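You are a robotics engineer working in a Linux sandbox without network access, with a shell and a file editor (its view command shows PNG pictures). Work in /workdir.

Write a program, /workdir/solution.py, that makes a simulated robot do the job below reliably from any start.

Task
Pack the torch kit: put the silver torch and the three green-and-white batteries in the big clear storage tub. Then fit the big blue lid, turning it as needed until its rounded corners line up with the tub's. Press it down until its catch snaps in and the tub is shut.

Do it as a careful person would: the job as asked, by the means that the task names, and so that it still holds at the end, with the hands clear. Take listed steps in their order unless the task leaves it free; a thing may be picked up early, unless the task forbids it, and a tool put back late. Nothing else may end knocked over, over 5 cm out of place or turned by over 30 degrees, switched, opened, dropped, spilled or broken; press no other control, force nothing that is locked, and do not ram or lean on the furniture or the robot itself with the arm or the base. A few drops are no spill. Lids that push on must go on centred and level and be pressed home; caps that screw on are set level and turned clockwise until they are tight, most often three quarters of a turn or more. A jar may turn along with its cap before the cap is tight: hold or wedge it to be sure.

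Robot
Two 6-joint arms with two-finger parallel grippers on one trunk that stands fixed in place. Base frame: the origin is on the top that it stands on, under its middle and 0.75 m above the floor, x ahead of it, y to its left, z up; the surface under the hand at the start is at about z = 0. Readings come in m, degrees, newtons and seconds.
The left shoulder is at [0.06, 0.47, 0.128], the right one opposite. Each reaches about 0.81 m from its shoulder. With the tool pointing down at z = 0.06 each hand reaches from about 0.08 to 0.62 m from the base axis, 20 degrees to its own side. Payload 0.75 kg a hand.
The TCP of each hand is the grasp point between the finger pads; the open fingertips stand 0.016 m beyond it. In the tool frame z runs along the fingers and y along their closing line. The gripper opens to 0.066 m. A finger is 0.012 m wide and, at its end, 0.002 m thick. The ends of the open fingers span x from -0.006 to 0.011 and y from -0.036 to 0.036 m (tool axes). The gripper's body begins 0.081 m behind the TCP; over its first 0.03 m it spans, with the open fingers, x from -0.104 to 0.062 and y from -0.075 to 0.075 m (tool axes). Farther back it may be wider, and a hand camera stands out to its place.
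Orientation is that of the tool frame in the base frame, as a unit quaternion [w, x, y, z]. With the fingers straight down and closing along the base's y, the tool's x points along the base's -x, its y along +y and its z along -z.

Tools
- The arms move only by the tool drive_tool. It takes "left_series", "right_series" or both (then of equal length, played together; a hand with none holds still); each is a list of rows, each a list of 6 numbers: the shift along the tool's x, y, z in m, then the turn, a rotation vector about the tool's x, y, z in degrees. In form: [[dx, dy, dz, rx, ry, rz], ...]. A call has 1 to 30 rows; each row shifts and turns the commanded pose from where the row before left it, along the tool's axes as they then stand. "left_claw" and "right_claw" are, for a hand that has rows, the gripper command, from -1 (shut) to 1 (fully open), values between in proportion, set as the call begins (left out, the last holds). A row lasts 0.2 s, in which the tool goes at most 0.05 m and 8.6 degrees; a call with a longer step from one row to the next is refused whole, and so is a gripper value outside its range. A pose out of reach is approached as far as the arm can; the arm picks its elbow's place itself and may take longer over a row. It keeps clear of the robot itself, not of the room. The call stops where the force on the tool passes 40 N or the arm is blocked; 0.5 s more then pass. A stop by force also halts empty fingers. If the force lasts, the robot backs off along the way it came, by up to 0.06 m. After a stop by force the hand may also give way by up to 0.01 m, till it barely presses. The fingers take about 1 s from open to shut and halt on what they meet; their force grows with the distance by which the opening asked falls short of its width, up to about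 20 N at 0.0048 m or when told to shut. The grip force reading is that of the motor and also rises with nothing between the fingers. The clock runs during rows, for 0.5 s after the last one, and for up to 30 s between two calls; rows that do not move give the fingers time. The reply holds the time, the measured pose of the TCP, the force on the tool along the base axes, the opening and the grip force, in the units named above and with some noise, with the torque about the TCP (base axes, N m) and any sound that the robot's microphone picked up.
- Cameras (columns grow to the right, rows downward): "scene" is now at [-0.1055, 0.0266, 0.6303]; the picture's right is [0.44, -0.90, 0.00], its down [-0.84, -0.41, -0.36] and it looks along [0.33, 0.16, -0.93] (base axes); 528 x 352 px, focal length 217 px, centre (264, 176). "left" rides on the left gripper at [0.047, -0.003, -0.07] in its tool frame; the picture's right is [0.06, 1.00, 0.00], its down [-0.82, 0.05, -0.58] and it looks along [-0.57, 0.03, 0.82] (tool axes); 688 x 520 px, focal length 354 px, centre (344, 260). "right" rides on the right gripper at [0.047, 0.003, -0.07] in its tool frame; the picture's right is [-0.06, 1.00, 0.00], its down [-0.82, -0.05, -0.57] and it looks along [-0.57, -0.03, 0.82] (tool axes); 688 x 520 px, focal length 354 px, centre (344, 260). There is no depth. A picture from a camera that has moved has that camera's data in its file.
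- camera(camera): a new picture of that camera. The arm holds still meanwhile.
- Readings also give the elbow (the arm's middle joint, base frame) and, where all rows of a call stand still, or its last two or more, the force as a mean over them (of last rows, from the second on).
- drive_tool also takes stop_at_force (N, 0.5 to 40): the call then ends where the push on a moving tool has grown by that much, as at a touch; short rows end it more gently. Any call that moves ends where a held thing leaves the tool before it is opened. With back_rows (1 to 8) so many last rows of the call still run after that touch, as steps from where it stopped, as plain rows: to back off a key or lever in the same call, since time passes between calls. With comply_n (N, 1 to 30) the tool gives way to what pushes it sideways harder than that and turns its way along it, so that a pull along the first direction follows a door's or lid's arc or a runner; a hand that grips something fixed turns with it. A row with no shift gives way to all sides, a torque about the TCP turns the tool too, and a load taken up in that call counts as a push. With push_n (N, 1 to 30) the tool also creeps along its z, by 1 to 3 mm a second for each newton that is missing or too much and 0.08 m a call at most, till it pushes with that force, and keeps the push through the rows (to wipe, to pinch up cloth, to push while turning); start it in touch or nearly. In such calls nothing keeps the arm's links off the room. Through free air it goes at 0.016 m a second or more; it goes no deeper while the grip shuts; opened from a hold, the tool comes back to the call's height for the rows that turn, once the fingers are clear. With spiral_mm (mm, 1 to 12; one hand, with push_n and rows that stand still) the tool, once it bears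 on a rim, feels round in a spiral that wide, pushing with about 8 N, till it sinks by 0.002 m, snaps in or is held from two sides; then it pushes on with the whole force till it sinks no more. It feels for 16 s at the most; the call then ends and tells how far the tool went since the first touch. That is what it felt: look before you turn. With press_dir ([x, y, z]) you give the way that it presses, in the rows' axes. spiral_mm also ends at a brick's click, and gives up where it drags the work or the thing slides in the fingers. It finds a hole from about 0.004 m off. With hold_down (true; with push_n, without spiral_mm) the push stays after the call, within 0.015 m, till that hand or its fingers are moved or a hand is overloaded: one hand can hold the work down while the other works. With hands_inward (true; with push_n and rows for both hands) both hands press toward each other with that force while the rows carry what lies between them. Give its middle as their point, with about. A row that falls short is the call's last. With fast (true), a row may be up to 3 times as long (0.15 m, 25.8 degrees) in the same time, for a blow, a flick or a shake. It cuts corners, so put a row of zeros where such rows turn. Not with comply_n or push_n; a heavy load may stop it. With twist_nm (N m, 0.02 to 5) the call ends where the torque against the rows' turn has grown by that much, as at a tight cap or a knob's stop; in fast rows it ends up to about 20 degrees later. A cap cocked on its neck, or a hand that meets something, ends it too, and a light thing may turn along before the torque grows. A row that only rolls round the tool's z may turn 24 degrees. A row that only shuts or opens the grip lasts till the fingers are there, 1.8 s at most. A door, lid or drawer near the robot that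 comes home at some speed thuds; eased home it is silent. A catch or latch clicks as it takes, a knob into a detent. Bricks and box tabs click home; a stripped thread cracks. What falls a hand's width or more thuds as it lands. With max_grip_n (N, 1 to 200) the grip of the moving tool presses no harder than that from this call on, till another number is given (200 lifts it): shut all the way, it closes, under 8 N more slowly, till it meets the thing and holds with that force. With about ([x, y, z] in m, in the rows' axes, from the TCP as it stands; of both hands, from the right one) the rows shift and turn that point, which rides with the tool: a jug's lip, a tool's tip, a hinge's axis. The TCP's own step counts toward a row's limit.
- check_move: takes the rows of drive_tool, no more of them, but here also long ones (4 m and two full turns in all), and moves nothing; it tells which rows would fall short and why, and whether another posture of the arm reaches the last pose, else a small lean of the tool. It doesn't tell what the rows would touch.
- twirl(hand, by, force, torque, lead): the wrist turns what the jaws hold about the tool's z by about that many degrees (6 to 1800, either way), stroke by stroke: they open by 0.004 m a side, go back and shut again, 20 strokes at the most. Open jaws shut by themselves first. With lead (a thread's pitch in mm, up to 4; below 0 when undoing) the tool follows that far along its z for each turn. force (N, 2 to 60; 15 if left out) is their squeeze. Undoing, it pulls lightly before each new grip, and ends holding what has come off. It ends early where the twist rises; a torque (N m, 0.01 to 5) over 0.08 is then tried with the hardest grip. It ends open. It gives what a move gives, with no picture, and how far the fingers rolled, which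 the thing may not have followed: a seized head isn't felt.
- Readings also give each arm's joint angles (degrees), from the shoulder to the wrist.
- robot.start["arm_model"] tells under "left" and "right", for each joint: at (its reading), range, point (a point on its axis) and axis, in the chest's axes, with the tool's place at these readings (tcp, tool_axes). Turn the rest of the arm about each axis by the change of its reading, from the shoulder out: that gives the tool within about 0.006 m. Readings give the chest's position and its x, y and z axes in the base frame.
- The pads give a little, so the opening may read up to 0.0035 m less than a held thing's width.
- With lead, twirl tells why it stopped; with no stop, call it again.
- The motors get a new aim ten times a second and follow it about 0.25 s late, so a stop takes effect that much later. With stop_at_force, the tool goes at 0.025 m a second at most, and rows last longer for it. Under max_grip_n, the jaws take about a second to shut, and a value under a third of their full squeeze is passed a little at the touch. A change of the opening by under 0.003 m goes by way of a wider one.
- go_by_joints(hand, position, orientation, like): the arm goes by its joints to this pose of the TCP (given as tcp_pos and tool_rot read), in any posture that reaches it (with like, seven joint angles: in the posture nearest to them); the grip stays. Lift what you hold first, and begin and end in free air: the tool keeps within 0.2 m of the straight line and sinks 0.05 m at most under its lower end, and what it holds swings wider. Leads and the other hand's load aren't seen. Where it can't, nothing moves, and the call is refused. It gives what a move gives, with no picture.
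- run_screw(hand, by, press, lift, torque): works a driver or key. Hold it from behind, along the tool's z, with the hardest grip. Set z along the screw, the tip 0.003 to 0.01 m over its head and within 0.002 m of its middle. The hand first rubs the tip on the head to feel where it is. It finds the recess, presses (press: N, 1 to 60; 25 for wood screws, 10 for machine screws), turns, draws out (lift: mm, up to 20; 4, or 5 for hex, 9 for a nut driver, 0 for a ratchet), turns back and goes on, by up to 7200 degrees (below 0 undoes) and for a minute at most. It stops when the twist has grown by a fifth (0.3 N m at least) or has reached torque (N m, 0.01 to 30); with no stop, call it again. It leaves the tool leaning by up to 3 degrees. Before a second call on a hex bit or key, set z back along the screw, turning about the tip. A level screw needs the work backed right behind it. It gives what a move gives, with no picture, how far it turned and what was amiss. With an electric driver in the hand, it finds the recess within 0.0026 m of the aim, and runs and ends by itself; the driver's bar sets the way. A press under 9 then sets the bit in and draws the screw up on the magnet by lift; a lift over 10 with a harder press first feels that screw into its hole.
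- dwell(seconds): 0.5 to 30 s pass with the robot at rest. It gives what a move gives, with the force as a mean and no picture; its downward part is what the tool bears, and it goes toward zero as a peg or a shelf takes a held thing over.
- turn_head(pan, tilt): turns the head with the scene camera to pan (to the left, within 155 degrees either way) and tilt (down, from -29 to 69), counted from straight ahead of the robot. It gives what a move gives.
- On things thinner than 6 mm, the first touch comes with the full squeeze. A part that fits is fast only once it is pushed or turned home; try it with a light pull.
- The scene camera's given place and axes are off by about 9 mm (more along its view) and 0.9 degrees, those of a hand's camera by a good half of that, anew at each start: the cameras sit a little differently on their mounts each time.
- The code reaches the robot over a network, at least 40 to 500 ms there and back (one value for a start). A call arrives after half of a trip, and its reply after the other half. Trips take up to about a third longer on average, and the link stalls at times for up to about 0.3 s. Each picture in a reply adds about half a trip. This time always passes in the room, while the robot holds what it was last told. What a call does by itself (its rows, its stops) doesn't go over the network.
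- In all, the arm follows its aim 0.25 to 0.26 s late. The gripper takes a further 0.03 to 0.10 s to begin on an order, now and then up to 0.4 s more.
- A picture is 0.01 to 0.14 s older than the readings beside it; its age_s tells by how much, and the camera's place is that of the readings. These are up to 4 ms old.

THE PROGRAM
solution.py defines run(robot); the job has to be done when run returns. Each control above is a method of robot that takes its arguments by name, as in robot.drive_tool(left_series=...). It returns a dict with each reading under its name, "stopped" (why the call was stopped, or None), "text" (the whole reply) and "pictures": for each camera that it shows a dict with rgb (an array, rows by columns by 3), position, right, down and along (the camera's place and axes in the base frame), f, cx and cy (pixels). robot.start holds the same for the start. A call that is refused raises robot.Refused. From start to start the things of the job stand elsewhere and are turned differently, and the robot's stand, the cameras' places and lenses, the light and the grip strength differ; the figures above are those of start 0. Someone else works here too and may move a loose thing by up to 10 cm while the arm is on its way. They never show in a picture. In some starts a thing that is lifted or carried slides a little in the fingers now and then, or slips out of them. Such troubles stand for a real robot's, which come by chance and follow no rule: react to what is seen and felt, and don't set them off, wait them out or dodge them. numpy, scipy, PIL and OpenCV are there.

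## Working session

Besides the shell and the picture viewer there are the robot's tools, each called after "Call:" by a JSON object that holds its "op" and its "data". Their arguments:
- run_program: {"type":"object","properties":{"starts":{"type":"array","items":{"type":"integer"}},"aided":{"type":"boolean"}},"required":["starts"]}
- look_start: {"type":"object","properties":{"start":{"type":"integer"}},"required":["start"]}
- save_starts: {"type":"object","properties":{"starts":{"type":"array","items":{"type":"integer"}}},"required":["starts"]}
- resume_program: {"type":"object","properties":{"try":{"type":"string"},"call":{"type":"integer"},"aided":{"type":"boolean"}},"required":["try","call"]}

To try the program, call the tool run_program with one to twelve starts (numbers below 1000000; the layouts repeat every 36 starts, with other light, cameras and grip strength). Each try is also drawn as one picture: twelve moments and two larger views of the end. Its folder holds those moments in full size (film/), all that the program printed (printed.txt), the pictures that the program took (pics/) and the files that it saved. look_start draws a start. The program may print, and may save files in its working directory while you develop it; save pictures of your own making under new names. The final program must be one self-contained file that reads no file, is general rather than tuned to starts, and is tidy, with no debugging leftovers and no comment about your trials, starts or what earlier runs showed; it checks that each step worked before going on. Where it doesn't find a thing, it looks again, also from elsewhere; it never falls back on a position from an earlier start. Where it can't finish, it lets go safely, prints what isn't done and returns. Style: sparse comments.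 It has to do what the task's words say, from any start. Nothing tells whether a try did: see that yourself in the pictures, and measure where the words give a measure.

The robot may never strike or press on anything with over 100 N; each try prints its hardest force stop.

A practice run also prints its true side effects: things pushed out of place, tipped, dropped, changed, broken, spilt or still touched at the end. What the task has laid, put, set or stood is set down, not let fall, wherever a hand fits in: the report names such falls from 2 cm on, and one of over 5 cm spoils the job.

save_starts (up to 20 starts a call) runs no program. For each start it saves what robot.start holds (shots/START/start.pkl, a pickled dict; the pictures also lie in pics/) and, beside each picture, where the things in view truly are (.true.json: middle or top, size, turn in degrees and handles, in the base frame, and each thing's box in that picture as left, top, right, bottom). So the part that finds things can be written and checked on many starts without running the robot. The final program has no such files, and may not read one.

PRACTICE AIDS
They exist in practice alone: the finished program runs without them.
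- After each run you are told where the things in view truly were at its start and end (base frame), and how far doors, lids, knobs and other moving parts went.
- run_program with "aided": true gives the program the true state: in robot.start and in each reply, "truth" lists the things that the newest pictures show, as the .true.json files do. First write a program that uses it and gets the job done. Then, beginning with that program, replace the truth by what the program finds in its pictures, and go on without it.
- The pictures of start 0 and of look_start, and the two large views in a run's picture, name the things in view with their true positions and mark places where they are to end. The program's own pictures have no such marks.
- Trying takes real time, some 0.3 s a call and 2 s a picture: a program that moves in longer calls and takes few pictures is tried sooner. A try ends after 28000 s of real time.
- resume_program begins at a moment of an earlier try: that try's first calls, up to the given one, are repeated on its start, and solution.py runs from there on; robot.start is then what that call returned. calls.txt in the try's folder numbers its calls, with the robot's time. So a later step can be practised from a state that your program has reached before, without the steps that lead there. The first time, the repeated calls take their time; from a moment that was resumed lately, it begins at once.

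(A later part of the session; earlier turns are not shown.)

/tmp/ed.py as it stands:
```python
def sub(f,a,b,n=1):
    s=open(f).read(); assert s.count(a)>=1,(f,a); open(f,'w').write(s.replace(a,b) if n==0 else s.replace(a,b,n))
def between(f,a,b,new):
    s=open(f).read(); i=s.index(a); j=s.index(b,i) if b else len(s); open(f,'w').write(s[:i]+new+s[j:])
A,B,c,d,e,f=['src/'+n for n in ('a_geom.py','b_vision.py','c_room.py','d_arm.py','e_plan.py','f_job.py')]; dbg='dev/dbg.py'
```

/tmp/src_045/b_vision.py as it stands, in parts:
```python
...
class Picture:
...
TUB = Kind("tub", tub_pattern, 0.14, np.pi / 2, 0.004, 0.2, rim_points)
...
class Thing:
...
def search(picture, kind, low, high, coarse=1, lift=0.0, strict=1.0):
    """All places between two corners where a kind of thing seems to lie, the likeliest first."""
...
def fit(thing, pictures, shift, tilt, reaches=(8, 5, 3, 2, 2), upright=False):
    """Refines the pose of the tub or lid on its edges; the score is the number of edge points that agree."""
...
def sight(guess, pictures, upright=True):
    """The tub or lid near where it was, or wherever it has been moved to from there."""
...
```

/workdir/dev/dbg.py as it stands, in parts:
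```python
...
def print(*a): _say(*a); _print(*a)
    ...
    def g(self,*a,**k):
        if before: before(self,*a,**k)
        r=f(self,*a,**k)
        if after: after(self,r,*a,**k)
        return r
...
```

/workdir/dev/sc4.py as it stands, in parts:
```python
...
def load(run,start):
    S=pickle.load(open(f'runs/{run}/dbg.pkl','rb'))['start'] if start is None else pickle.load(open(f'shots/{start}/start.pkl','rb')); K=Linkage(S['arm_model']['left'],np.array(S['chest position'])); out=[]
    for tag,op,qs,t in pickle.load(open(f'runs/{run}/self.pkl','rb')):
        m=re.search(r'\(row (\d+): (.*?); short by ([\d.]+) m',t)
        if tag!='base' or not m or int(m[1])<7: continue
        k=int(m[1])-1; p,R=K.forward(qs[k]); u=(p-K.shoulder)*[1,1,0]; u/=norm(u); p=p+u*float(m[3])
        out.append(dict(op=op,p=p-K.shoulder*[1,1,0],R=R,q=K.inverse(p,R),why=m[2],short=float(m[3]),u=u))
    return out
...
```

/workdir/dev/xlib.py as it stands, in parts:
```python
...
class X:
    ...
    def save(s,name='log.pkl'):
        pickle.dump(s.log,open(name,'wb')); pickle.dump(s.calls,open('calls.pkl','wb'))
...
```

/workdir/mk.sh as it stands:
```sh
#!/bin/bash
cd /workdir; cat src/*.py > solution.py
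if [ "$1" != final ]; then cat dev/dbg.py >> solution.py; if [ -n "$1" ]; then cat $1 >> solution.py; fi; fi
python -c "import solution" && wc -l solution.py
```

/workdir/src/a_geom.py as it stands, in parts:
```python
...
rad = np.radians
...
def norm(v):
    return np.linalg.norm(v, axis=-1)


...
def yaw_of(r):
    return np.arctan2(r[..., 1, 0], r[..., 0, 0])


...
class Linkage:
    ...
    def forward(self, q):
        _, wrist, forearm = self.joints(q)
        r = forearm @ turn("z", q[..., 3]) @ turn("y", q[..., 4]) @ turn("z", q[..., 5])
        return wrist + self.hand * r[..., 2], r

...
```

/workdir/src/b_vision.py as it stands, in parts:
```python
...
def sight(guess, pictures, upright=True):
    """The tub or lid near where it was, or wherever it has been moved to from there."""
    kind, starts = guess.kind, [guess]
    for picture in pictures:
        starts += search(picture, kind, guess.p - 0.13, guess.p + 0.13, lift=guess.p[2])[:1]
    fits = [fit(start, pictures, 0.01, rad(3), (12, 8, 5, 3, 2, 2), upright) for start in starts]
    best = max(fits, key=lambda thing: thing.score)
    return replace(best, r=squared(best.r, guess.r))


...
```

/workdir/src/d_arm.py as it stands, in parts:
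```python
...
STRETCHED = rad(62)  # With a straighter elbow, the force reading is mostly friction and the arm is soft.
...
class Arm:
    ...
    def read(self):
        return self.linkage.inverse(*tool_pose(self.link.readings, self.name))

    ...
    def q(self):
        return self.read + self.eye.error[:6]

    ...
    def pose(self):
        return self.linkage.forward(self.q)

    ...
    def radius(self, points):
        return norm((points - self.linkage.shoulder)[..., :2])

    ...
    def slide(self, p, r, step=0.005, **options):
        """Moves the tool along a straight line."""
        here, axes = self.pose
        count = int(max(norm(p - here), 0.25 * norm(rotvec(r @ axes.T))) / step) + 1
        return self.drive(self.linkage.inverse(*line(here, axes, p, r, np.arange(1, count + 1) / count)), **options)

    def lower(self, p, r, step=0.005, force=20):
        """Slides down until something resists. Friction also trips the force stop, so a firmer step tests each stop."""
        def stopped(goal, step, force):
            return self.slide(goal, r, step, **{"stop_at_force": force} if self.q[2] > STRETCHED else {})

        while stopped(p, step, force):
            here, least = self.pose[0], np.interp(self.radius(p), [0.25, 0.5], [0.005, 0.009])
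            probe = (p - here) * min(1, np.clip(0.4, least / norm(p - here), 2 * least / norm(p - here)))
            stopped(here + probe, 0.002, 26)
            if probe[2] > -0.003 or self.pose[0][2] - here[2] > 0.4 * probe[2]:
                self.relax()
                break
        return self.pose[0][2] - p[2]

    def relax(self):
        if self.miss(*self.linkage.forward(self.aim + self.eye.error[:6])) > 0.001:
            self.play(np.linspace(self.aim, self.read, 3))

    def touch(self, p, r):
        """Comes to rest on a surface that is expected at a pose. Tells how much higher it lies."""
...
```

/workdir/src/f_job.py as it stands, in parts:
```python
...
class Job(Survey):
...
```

```bash
cd /workdir && cat > dev/pp.py <<'EOF'
import sys,pickle,types; sys.path.insert(0,'.')
exec(''.join(open('src/'+n).read() for n in ('a_geom.py','b_vision.py','c_room.py','d_arm.py','e_plan.py','f_job.py')))
np.set_printoptions(precision=1,suppress=True,linewidth=200)
D=pickle.load(open('runs/%s/dbg.pkl'%sys.argv[1],'rb'))
job=Job(types.SimpleNamespace(start=D['start']))
if len(sys.argv)>2: a,b=map(int,sys.argv[2:4])
else: b=[p['n'] for p in D['plays'] if 'its limit' in (p['stopped'] or '')][0]; a=b-7
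for p in D['plays']:
    if a<=p['n']<=b:
        L=job.arms[p['arm']=='right'].linkage
        f=lambda q:L.forward(q+p['err'][:6])[0]*1e3
        print(p['n'],len(p['aims'])-1,p['o'],p['opening'],'aim',f(p['aims'][-1]),'got',f(p['after']),p['F'],'w',p['w'],(p['stopped'] or '')[:20])
EOF
for s in 171 172; do echo == $s; W=170 dev/lg.sh 051_start$s | grep -B5 -A4 'drive trouble'; python dev/pp.py 051_start$s; done; W=170 dev/lg.sh 051_start171 | grep -B4 -A3 'not seen'
```

```text
== 171
[391 #192] laid pos-plan [3 -6.2 3.1] l37 F [-7.0, 21.1, 6.3]
[411 #198] stock hidden 0 ['torch at [298 -82 18] err [-2.4 -0.4 -4 ] yaw -1.6 sc 0.78', 'bat at [251 -55 7] err [8.2 -3.8 -4 ] yaw 0.3 sc 0.73', 'bat at [335 -146 7] err
[417 #200] room: wall-tub 135 tub at [291 -74 -0] err [1.4 -2.7 -0 ] yaw 0.2 sc 189.00
[417 #200] pinch R e140 c0.5 l24 r12 [-5.3 -122.7 20.7] aside [-6 27 0] seat R e104 c0.2 l24 r12 [-4.6 -122.7 120.7]
[425 #204] reference [2 0.4 -0.5] [0.3 -0.3 -0.6] 288.0
[440 #213] drive trouble stopped in row 3 (R hand): the force on the tool passed its limit at 55 N aim [-19 -5.5 146.7 41.4 26.5 -51 ] read [-19.6 -7.1 146.4 40.5 27.9 -4
[440 #213] Setback: stopped in row 3 (R hand): the force on the tool passed its limit at 55 N 
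[460 #222] locate lid at [289 -364 0] err [-0.9 -4.4 0 ] yaw 0.8 sc 172.00 tilt 0 [{'name': 'blue tub lid', 'centre': [0.29, -0.36, 0.007], 'size': [0.257, 0.257, 0.014],
[466 #225] Setback: the tub is not seen where it was
[474 #231] locate lid at [289 -364 0] err [-0.8 -3.8 0 ] yaw 0.1 sc 172.00 tilt 0 [{'name': 'blue tub lid', 'centre': [0.29, -0.36, 0.007], 'size': [0.257, 0.257, 0.014],
206 15 {} None aim [ 284.8 -488.8   69.1] got [ 283.9 -485.8   70.2] [2.5, -0.7, 6.4] w 0.035 
210 6 {'stop_at_force': 20} None aim [ 283.1 -485.1   39.2] got [ 283.3 -485.6   39.4] [1.1, -3.0, 8.1] w 0.035 
211 5 {'stop_at_force': 20} None aim [ 282.8 -487.2   24.3] got [ 284.  -486.5   23.5] [2.2, -2.5, 6.4] w 0.035 
212 3 {'stop_at_force': 13} None aim [ 282.8 -485.3   16.3] got [ 283.9 -486.7   23. ] [-5.5, -1.3, 5.8] w 0.0343 stopped in row 3 (ri
213 3 {'stop_at_force': 26} None aim [ 282.8 -485.4   16.7] got [ 283.8 -486.6   23.1] [-4.6, -3.1, 5.6] w 0.0347 stopped in row 3 (ri
== 172
[418 #185] laid pos-plan [-0 -1.7 -1.3] l14 F [-4.2, 10.9, 10.0]
[436 #190] stock hidden 0 ['torch at [284 -54 18] err [-3.5 4.9 -4 ] yaw 1.6 sc 0.85', 'bat at [330 -110 7] err [-8.5 5.3 -4 ] yaw 0.9 sc 0.66', 'bat at [221 -37 7] err [
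[443 #192] room: wall-tub 134 tub at [286 -46 -0] err [-3.7 -0.6 -0 ] yaw 0.4 sc 188.00
[443 #192] pinch R e141 c0.9 l24 r12 [-4.6 -122.7 20.7] aside [-12 24 0] seat R e100 c0.2 l24 r11 [-4.1 -122.8 120.7]
[451 #196] reference [-0.2 -1.3 -0.7] [0.4 -0.3 -0.6] 255.0
[466 #205] drive trouble stopped in row 3 (R hand): the force on the tool passed its limit at 45 N aim [-8.3 -7.8 148.3 35 22.8 -35.5] read [-8.6 -9.5 148.2 33.7 24.1 -33
[466 #205] Setback: stopped in row 3 (R hand): the force on the tool passed its limit at 45 N 
[487 #214] locate lid at [287 -335 0] err [-2.5 0.1 0 ] yaw 0.3 sc 171.00 tilt 0 [{'name': 'blue tub lid', 'centre': [0.29, -0.335, 0.007], 'size': [0.257, 0.257, 0.014],
[513 #225] stock hidden 0 ['torch at [284 -54 18] err [-1.5 3.9 -4 ] yaw 0.6 sc 0.85', 'bat at [330 -110 7] err [-6.5 4.3 -4 ] yaw -0.1 sc 0.66', 'bat at [221 -37 7] err 
[513 #225] room: wall-tub 134 tub at [286 -46 -0] err [-1.7 -0.6 -0 ] yaw 0.4 sc 188.00
198 15 {} None aim [ 281.2 -459.9   68.9] got [ 281.7 -457.8   70. ] [-0.7, 0.0, 7.8] w 0.035 
202 6 {'stop_at_force': 20} None aim [ 278.6 -454.2   39.1] got [ 279.6 -454.    40.2] [-0.9, -1.8, 7.7] w 0.035 
203 5 {'stop_at_force': 20} None aim [ 278.6 -456.2   24.2] got [ 279.2 -454.8   24.5] [0.5, -0.4, 8.0] w 0.035 
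204 4 {'stop_at_force': 13} None aim [ 278.4 -454.4   16.2] got [ 279.1 -455.    24. ] [-2.5, -4.0, 6.5] w 0.0348 stopped in row 3 (ri
205 3 {'stop_at_force': 26} None aim [ 279.9 -454.6   18.9] got [ 279.2 -455.    24.1] [-3.5, -4.0, 6.5] w 0.0348 stopped in row 3 (ri
[425 #204] reference [2 0.4 -0.5] [0.3 -0.3 -0.6] 288.0
[440 #213] drive trouble stopped in row 3 (R hand): the force on the tool passed its limit at 55 N aim [-19 -5.5 146.7 41.4 26.5 -51 ] read [-19.6 -7.1 146.4 40.5 27.9 -4
[440 #213] Setback: stopped in row 3 (R hand): the force on the tool passed its limit at 55 N 
[460 #222] locate lid at [289 -364 0] err [-0.9 -4.4 0 ] yaw 0.8 sc 172.00 tilt 0 [{'name': 'blue tub lid', 'centre': [0.29, -0.36, 0.007], 'size': [0.257, 0.257, 0.014],
[466 #225] Setback: the tub is not seen where it was
[474 #231] locate lid at [289 -364 0] err [-0.8 -3.8 0 ] yaw 0.1 sc 172.00 tilt 0 [{'name': 'blue tub lid', 'centre': [0.29, -0.36, 0.007], 'size': [0.257, 0.257, 0.014],
[499 #242] stock hidden 0 ['torch at [298 -82 18] err [0.6 -0.4 -4 ] yaw -1.6 sc 0.78', 'bat at [335 -146 7] err [2.9 -1 -4 ] yaw -2.6 sc 0.83', 'bat at [349 -119 7] err 
[499 #242] room: wall-tub 135 tub at [291 -74 -0] err [4.4 -2.7 -0 ] yaw -0.8 sc 189.00
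```

```bash
cd /workdir && cat > /tmp/q.py <<'EOF'
import sys,pickle,types,glob; sys.path.insert(0,'.')
exec(''.join(open('src/'+n).read() for n in ('a_geom.py','b_vision.py','c_room.py','d_arm.py','e_plan.py','f_job.py')))
np.set_printoptions(precision=1,suppress=True,linewidth=200)
R=[]
for r in sorted(glob.glob('runs/05[01]_*')+glob.glob('runs/04[368]_*')):
    D=pickle.load(open(r+'/dbg.pkl','rb')); job=Job(types.SimpleNamespace(start=D['start'])); P=D['plays']
    for a,p in zip(P,P[1:]):
        if p['o'].get('stop_at_force')==26:
            arm=job.arms[p['arm']=='right']; f=lambda q:arm.linkage.forward(q+p['err'][:6])[0]
            R.append((arm.radius(f(p['before'])),a['o'].get('stop_at_force',0),(f(p['before'])-f(p['after']))[2]*1e3,bool(p['stopped']),'limit' in (p['stopped'] or ''),p['stopped'],a['stopped']))
pickle.dump(R,open('/tmp/R.pkl','wb'))
for lo,hi in ((0,.19),(.19,.25),(.25,.3),(.3,.4),(.4,.5),(.5,1)):
    S=[x for x in R if lo<=x[0]<hi]; print(lo,hi,len(S),'moved(stopped*)',' '.join('%.1f%s'%(x[2],'*'*x[3]+'!'*x[4]) for x in sorted(S,key=lambda x:x[2])[::max(1,len(S)//30)]))
print([x[5:] for x in R if x[0]<.25][:2])
EOF
python /tmp/q.py; W=220 dev/lg.sh 051_start171 222 231
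```

```text
[460 #222] locate lid at [289 -364 0] err [-0.9 -4.4 0 ] yaw 0.8 sc 172.00 tilt 0 [{'name': 'blue tub lid', 'centre': [0.29, -0.36, 0.007], 'size': [0.257, 0.257, 0.014], 'yaw': -90.0, 'tilt': 0, 'foot_top_z': [0.0, 0.01
[466 #225] Setback: the tub is not seen where it was
[474 #231] locate lid at [289 -364 0] err [-0.8 -3.8 0 ] yaw 0.1 sc 172.00 tilt 0 [{'name': 'blue tub lid', 'centre': [0.29, -0.36, 0.007], 'size': [0.257, 0.257, 0.014], 'yaw': -90.0, 'tilt': 0, 'foot_top_z': [0.0, 0.01Traceback (most recent call last):
  File "/tmp/q.py", line 6, in <module>
    D=pickle.load(open(r+'/dbg.pkl','rb')); job=Job(types.SimpleNamespace(start=D['start'])); P=D['plays']
                  ~~~~^^^^^^^^^^^^^^^^^^^
FileNotFoundError: [Errno 2] No such file or directory: 'runs/043_start38/dbg.pkl'
```

```bash
cd /workdir && sed -i "s#glob.glob('runs/04\[368\]_\*')#glob.glob('runs/048_*')#" /tmp/q.py && python /tmp/q.py; df -h . | tail -1; python - <<'EOF'
import pickle
from PIL import Image
D=pickle.load(open('/workdir/runs/051_start171/dbg.pkl','rb'))
P=[p for p in D['pics'] if 216<=p['n']<=234]; print([(p['n'],p['cam']) for p in P])
S=Image.new('RGB',(528*3,352*2))
for k,p in enumerate(P[:6]): S.paste(Image.fromarray(p['data']['rgb']).resize((528,352)),(528*(k%3),352*(k//3)))
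S.save('/tmp/a.png')
EOF
```

```text
0 0.19 44 moved(stopped*) -0.5 -0.1* -0.1 -0.1 -0.1 -0.1* -0.1 -0.1 -0.0* -0.0* -0.0 -0.0 -0.0 0.0 0.0 0.0 0.1 0.1 0.1* 0.1 0.1 0.1 0.1 0.1 0.1 0.1* 0.1 0.1 0.1* 0.1 0.1* 0.1 0.2 0.2* 0.2 0.2 0.2* 0.2 0.2* 0.2 0.2* 0.3* 0.4 0.5
0.19 0.25 93 moved(stopped*) -0.4* -0.3* -0.2 -0.2* -0.1 -0.1 -0.1* -0.1 -0.1 -0.0 -0.0 -0.0 -0.0 -0.0 0.0 0.0 0.0* 0.1* 0.1 0.1 0.1 0.1 0.1* 0.1 0.2 0.2 0.2 0.3* 0.3 0.3 0.4
0.25 0.3 55 moved(stopped*) -0.4 -0.4 -0.2 -0.2 -0.2 -0.1 -0.1 -0.1 -0.1 -0.1 -0.1 -0.0 -0.0* -0.0* -0.0 -0.0* -0.0 -0.0 -0.0 -0.0 -0.0* -0.0 0.0* 0.0 0.0 0.0* 0.0 0.0 0.1* 0.1 0.1 0.1 0.1 0.1 0.1 0.1 0.1 0.1 0.1 0.1 0.2 0.2 0.2 0.2 0.2 0.2 0.2 0.2 0.2 0.3 0.3 0.3 0.3 0.4 0.4
0.3 0.4 62 moved(stopped*) -0.9 -0.8 -0.4 -0.3 -0.2 -0.2 -0.1 -0.1 -0.1 -0.1 -0.1 -0.0 -0.0 -0.0 -0.0 -0.0 -0.0 0.0 0.1 0.1 0.1 0.1 0.1 0.1 0.2 0.2 0.2 0.2 0.3 0.4 0.6
0.4 0.5 86 moved(stopped*) -1.2 -0.7 -0.4 -0.4 -0.3 -0.3 -0.2 -0.2 -0.2 -0.2 -0.1 -0.1 -0.1 -0.1 -0.1 -0.1 -0.1 -0.0 -0.0 -0.0 -0.0 -0.0 0.0 0.0 0.0 0.1 0.1 0.1 0.1 0.1 0.1 0.2 0.2 0.3 0.3 0.4 0.5 0.8 1.0 1.4 1.7 2.1 2.7
0.5 1 10 moved(stopped*) -1.0 -0.0 -0.0 0.0 0.0 0.1 0.1 0.1 0.1 0.1
[(None, "stopped in row 4 (left hand): the force on the tool changed by as much as was asked; the commanded pose now lies on the row's line, as far along as the tool got"), (None, "stopped in row 3 (left hand): the force on the tool changed by as much as was asked; the commanded pose now lies on the row's line, as far along as the tool got")]
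/dev/vda        252G  9.4G   72G  12% /
[(219, 'scene'), (222, 'right'), (225, 'scene'), (228, 'scene'), (231, 'right'), (234, 'scene')]
```

View /tmp/a.png

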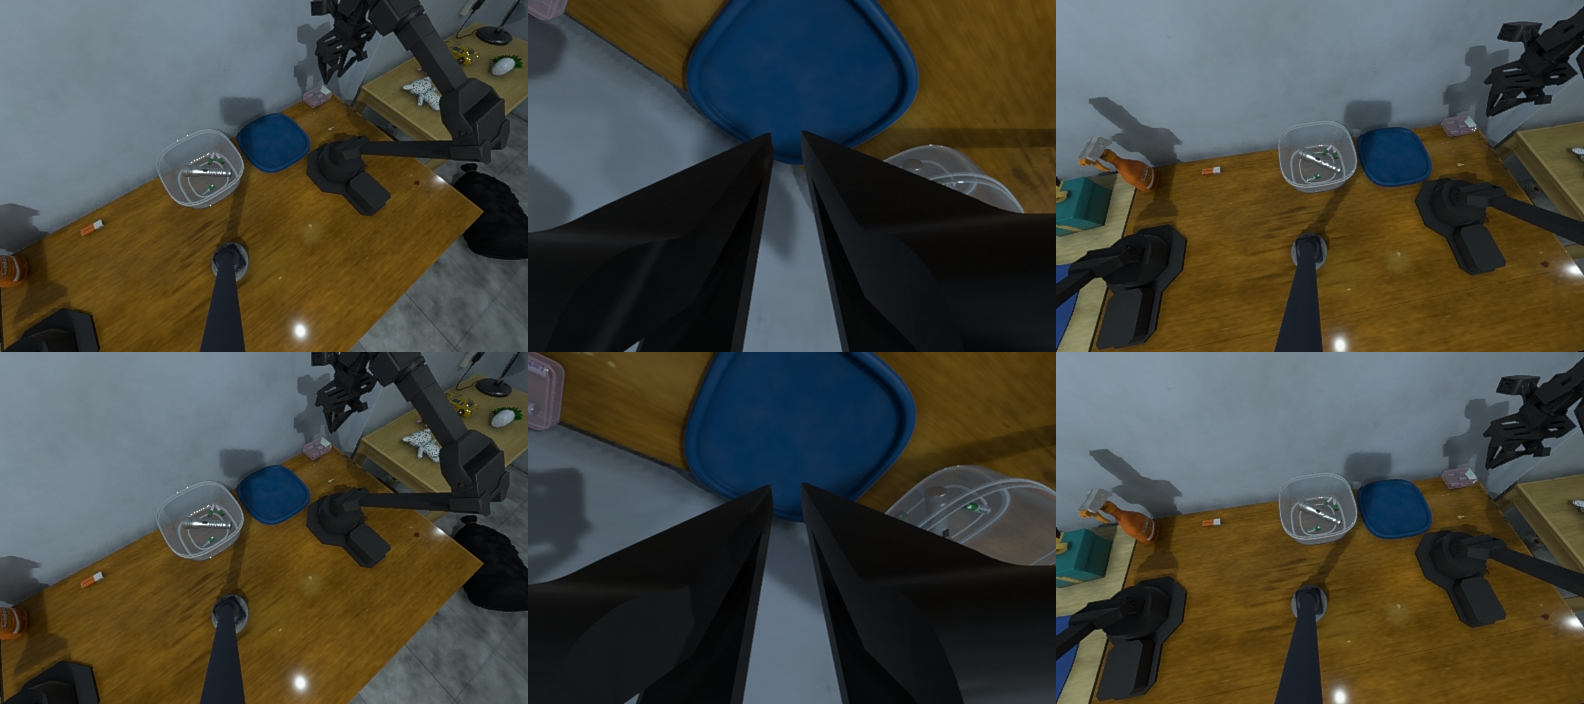

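```bash
cd /workdir && sed -n '/^def rim_points/,/^def sight(/p' src/b_vision.py | head -120; cat > /tmp/q.py <<'EOF'
import sys,pickle,types; sys.path.insert(0,'.')
exec(''.join(open('src/'+n).read() for n in ('a_geom.py','b_vision.py','c_room.py','d_arm.py','e_plan.py','f_job.py')))
np.set_printoptions(precision=1,suppress=True,linewidth=200)
D=pickle.load(open('runs/051_start171/dbg.pkl','rb'));C=pickle.load(open('runs/051_start171/ckpt.pkl','rb'))
job=Job(types.SimpleNamespace(start=D['start'])); eyes={e.name:e for e in [job.head]+[a.eye for a in job.arms]}
c=[c for c in C['ckpt'] if c['n']<=225][-1]; g=Thing(TUB,*c['tub'][1:])
for p in D['pics']:
    if p['cam']=='scene' and 195<=p['n']<=245:
        for k,e in eyes.items(): e.error=p['errors'][k]
        pic=Picture(eyes['scene'],p['data']); a=sight(g,[pic]); print(p['n'],a.score,(a.p-g.p)*1e3,np.degrees(yaw_of(g.r.T@a.r)),[((s.p-g.p)*1e3,round(s.score,2)) for s in search(pic,TUB,g.p-.13,g.p+.13)[:1]],p['data'].get('age_s'))
EOF
python /tmp/q.py
```

```text
def rim_points(picture, p, r, reach):
    """Points of the tub's rings, and where the picture shows the bright line of each."""
    model = np.array([ring(*size) for size in TUB_RINGS]) @ r.T + p
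    pixels = picture.project(model)
    normals = outward(pixels)
    lines = picture.project(np.array([ring(*size, 500) for size in TUB_RINGS]) @ r.T + p)
    apart = np.array([cKDTree(np.delete(lines, k, 0).reshape(-1, 2)).query(pixels[k])[0] for k in range(4)])
    model, pixels, normals = (a[apart > picture.f / 65] for a in (model, pixels, normals))
    steps, colours = profiles(picture, pixels, normals, reach)
    light = colours[..., 2]
    middle, before, after = light[:, 12:-12], light[:, :-24], light[:, 24:]
    strength = 2 * middle - light[:, 2:-22] - light[:, 22:-2] - 6 * (steps / reach) ** 2
    seen = (middle - np.maximum(before, after) > 3) & (colours[:, 12:-12, 0] > 0.55 * middle)
    return strongest(model, pixels, normals, steps, strength, seen & (np.minimum(before, after) > 5))


def outline_points(picture, p, r, reach):
    """Points of the lid's silhouette, and where the blue ends in the picture."""
    model = np.array([ring(*size) for size in LID_RINGS]) @ r.T + p
    pixels = picture.project(model)
    normals = outward(pixels)[1]
    outer = (pixels * normals).sum(-1).argmax(0), np.arange(len(normals))
    steps, colours = profiles(picture, pixels[outer], normals, reach)
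    blue = (colours[..., 2] - colours[..., 0]) / (colours.sum(-1) + 20)
    edge = (colours[..., 2] - 2.6 * colours[..., 0]) / (colours[..., 2] + 2.6 * colours[..., 0] + 250)
    seen = (blue[:, :-24] > 0.28) & (blue[:, :-24] - blue[:, 24:] > 0.17) & (colours[:, 24:].sum(-1) > 75)
    return strongest(model[outer], pixels[outer], normals, steps, (edge[:, 9:-15] - edge[:, 15:-9]) * seen, seen)


def outward(pixels):
    along = np.roll(pixels, -1, -2) - np.roll(pixels, 1, -2)
    normals = along[..., ::-1] * [1, -1] / (norm(along)[..., None] + 1e-9)
    return normals * np.sign((normals * (pixels - pixels.mean(-2, keepdims=True))).sum())


def profiles(picture, pixels, normals, reach):
    steps = np.arange(-reach - 3, reach + 3.01, 0.25)
    across = pixels[:, None] + steps[:, None] * normals[:, None]
    along = normals[:, None, ::-1] * [1, -1]
    if not len(pixels):
        return steps[12:-12], np.zeros((0, len(steps), 3))
    colours = np.mean([picture.sample(picture.rgb, across + k * along) for k in (-1.5, 0, 1.5)], 0) - 1
    return steps[12:-12], ndimage.gaussian_filter1d(colours, 1.5, axis=1)


def strongest(model, pixels, normals, steps, strength, seen):
    best = strength.argmax(1)
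    keep = seen[np.arange(len(best)), best] & (best > 0) & (best < len(steps) - 1)
    return model[keep], (pixels + steps[best, None] * normals)[keep], normals[keep]


@dataclass(frozen=True)
class Kind:
    name: str
    pattern: Callable
    half_length: float
    period: float
    step: float
    least_score: float
    edges: Callable = None
    half_width: float = 0.0
    height: float = 0.0
    mark: float = 0.0
    hang: float = 0.035


TUB = Kind("tub", tub_pattern, 0.14, np.pi / 2, 0.004, 0.2, rim_points)
LID = Kind("lid", lid_pattern, 0.15, np.pi / 2, 0.005, 0.5, outline_points)
TORCH = Kind("torch", torch_pattern, 0.084, 2 * np.pi, 0.002, 0.5, half_width=0.0147, height=0.018, hang=0.135)
BATTERY = Kind("battery", battery_pattern, 0.025, 2 * np.pi, 0.001, 0.3, half_width=0.007, height=0.007, mark=0.0135)
SEEN_IN_TUB = {TORCH: replace(TORCH, pattern=partial(torch_pattern, name="gleam"), least_score=0.28),
               BATTERY: replace(BATTERY, least_score=0.4)}


@dataclass(eq=False)
class Thing:
    kind: Kind
    p: np.ndarray
    r: np.ndarray
    score: float = 0.0
    information: np.ndarray = None


def relative(thing, p, r):
    return replace(thing, p=r.T @ (thing.p - p), r=r.T @ thing.r)


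def absolute(thing, p, r):
    return replace(thing, p=p + r @ thing.p, r=r @ thing.r)


def lying(thing):
    return Thing(thing.kind, np.array([*thing.p[:2], thing.kind.height]), turn("z", yaw_of(thing.r)), thing.score)


def search(picture, kind, low, high, coarse=1, lift=0.0, strict=1.0):
    """All places between two corners where a kind of thing seems to lie, the likeliest first."""
    step = kind.step * coarse
    pad = int((1.15 * kind.half_length + 0.012) / step)
    xs, ys = (np.arange(a - pad * step, b + pad * step, step) for a, b in zip(low[:2], high[:2]))
    u, v = np.mgrid[-pad:pad + 1, -pad:pad + 1] * step
    maps = [picture.flatten(name, xs, ys, z + lift) for name, z, _ in kind.pattern(u, v)]
    yaws = np.arange(0, kind.period - 1e-6, rad(6 * coarse))
    scores = np.ones((len(yaws), len(xs), len(ys)), np.float32)
    for score, c, s in zip(scores, np.cos(yaws), np.sin(yaws)):
        for flat, (_, _, weights) in zip(maps, kind.pattern(c * u + s * v, c * v - s * u)):
            score *= np.maximum(cv2.filter2D(flat, -1, weights.astype(np.float32)), 0) ** (1 / len(maps))
    scores = scores[:, pad:-pad, pad:-pad]
    best = scores.max(0)
    peaks = np.argwhere((best == ndimage.maximum_filter(best, 9)) & (best > strict * kind.least_score))
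    found = []
    for i, j in sorted(peaks, key=lambda at: -best[tuple(at)])[:12]:
        k = scores[:, i, j].argmax()
        a, b, c = scores[np.arange(k - 1, k + 2) % len(yaws), i, j]
        yaw = yaws[k] + yaws[1] * (a - c) / (2 * (a - 2 * b + c) - 1e-9)
        found.append(Thing(kind, np.array([xs[i + pad], ys[j + pad], kind.height + lift]), turn("z", yaw), float(b)))
    return distinct(found)


def distinct(things):
200 129.0 [1.2 0.2 0. ] 0.33950694506158124 [(array([2., 2., 0.]), 0.44)] 0.032
204 130.0 [ 1.2  0.2 -0. ] 0.36937956813777595 [(array([2., 2., 0.]), 0.44)] 0.045
209 136.0 [-0.9  0.3 -0. ] -0.31827239588095113 [(array([-2.,  2.,  0.]), 0.45)] 0.033
219 135.0 [-1.   0.2 -0. ] -0.14809903977601496 [(array([-2.,  2.,  0.]), 0.46)] 0.024
225 47.0 [-13.2  31.4  -0. ] 0.6979995192423916 [(array([2., 2., 0.]), 0.43)] 0.025
228 135.0 [-1.1  0.2 -0. ] -0.4795871190819874 [(array([-2.,  2.,  0.]), 0.46)] 0.047
234 130.0 [ 0.2  0.3 -0. ] -0.16469388070798371 [(array([2., 2., 0.]), 0.44)] 0.04
```

```bash
cd /workdir && cat > /tmp/q.py <<'EOF'
import sys,pickle,types,glob,os; sys.path.insert(0,'.')
os.environ['OMP_NUM_THREADS']='1';os.environ['OPENBLAS_NUM_THREADS']='1'
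exec(''.join(open('src/'+n).read() for n in ('a_geom.py','b_vision.py','c_room.py','d_arm.py','e_plan.py','f_job.py')))
cv2.setNumThreads(1)
np.set_printoptions(precision=1,suppress=True,linewidth=200)
def one(r):
    D=pickle.load(open(r+'/dbg.pkl','rb')); out=[]
    job=Job(types.SimpleNamespace(start=D['start'])); eyes={e.name:e for e in [job.head]+[a.eye for a in job.arms]}
    C=pickle.load(open(r+'/ckpt.pkl','rb'))
    for p in D['pics']:
        cs=[c for c in C['ckpt'] if c['n']<=p['n']]
        if p['cam']=='scene' and cs and cs[-1]['tag']=='pack':
            for k,e in eyes.items(): e.error=p['errors'][k]
            g=Thing(TUB,*cs[-1]['tub'][1:]); t=[t for t in p['truth'] if t['name']=='clear storage tub']
            if not t: continue
            pic=Picture(eyes['scene'],p['data']); starts=[g]+search(pic,TUB,g.p-.13,g.p+.13)[:1]
            a=max([fit(s,[pic],.01,rad(3),(12,8,5,3,2,2),True) for s in starts],key=lambda t:t.score)
            b=max([a]+[fit(s,[pic],.01,rad(3),(4,3,2,2),True) for s in starts],key=lambda t:t.score)
            out.append((r,p['n'],a.score,norm((a.p-t[0]['centre'])[:2])*1e3,b.score,norm((b.p-t[0]['centre'])[:2])*1e3))
    return out
import multiprocessing as mp
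with mp.get_context('fork').Pool(os.cpu_count()) as P: R=sum(P.map(one,sorted(glob.glob('runs/05[01]_*'))),[])
print(len(R))
for k in (2,4): print('low',sum(x[k]<60 for x in R),'wrong accepted',[(x[0][-3:],x[1],x[k],round(x[k+1])) for x in R if x[k]>=60 and x[k+1]>12])
EOF
time python /tmp/q.py
```

```text
471
low 2 wrong accepted [('168', 164, 76.0, 17), ('174', 159, 107.0, 12), ('175', 84, 71.0, 19)]
low 2 wrong accepted [('168', 164, 85.0, 13), ('174', 159, 107.0, 12)]
real	0m31.653s
user	0m58.176s
sys	0m1.512s
```

```bash
cd /workdir && python - <<'EOF'
exec(open('/tmp/ed.py').read())
sub(B,'''    fits = [fit(start, pictures, 0.01, rad(3), (12, 8, 5, 3, 2, 2), upright) for start in starts]
''','''    fits = [fit(start, pictures, 0.01, rad(3), reaches, upright)
            for start in starts for reaches in ((12, 8, 5, 3, 2, 2), (4, 3, 2, 2))]
''')
between(d,'    def lower(self','    def relax(self','''    def lower(self, p, r, step=0.005, force=20):
        """Slides down until something resists, the slower the stiffer the arm. Tells how far it has stayed short.

        At a long reach friction also trips the force stop, so a firmer step tests each stop there."""
        def stopped(goal, step, force):
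            return self.slide(goal, r, step, **{"stop_at_force": force} if self.q[2] > STRETCHED else {})

        radius = self.radius(p)
        while stopped(p, step * np.interp(radius, [0.22, 0.33], [0.6, 1]), force):
            here, least = self.pose[0], np.interp(radius, [0.25, 0.5], [0.005, 0.009])
            probe = (p - here) * min(1, np.clip(0.4, least / norm(p - here), 2 * least / norm(p - here)))
            if radius > 0.33:
                stopped(here + probe, 0.002, 26)
            if probe[2] > -0.003 or self.pose[0][2] - here[2] > 0.4 * probe[2]:
                self.relax()
                break
        return self.pose[0][2] - p[2]

''')
EOF
./mk.sh; python dev/sheet.py 050_start15[3-9] 050_start16 051 >/dev/null; python - <<'EOF'
from PIL import Image
im=Image.open('/tmp/sheet.png'); im.resize((im.width*2//3,im.height*2//3),Image.LANCZOS).save('/tmp/sheet.png')
EOF
```

```text
2194 solution.py
```

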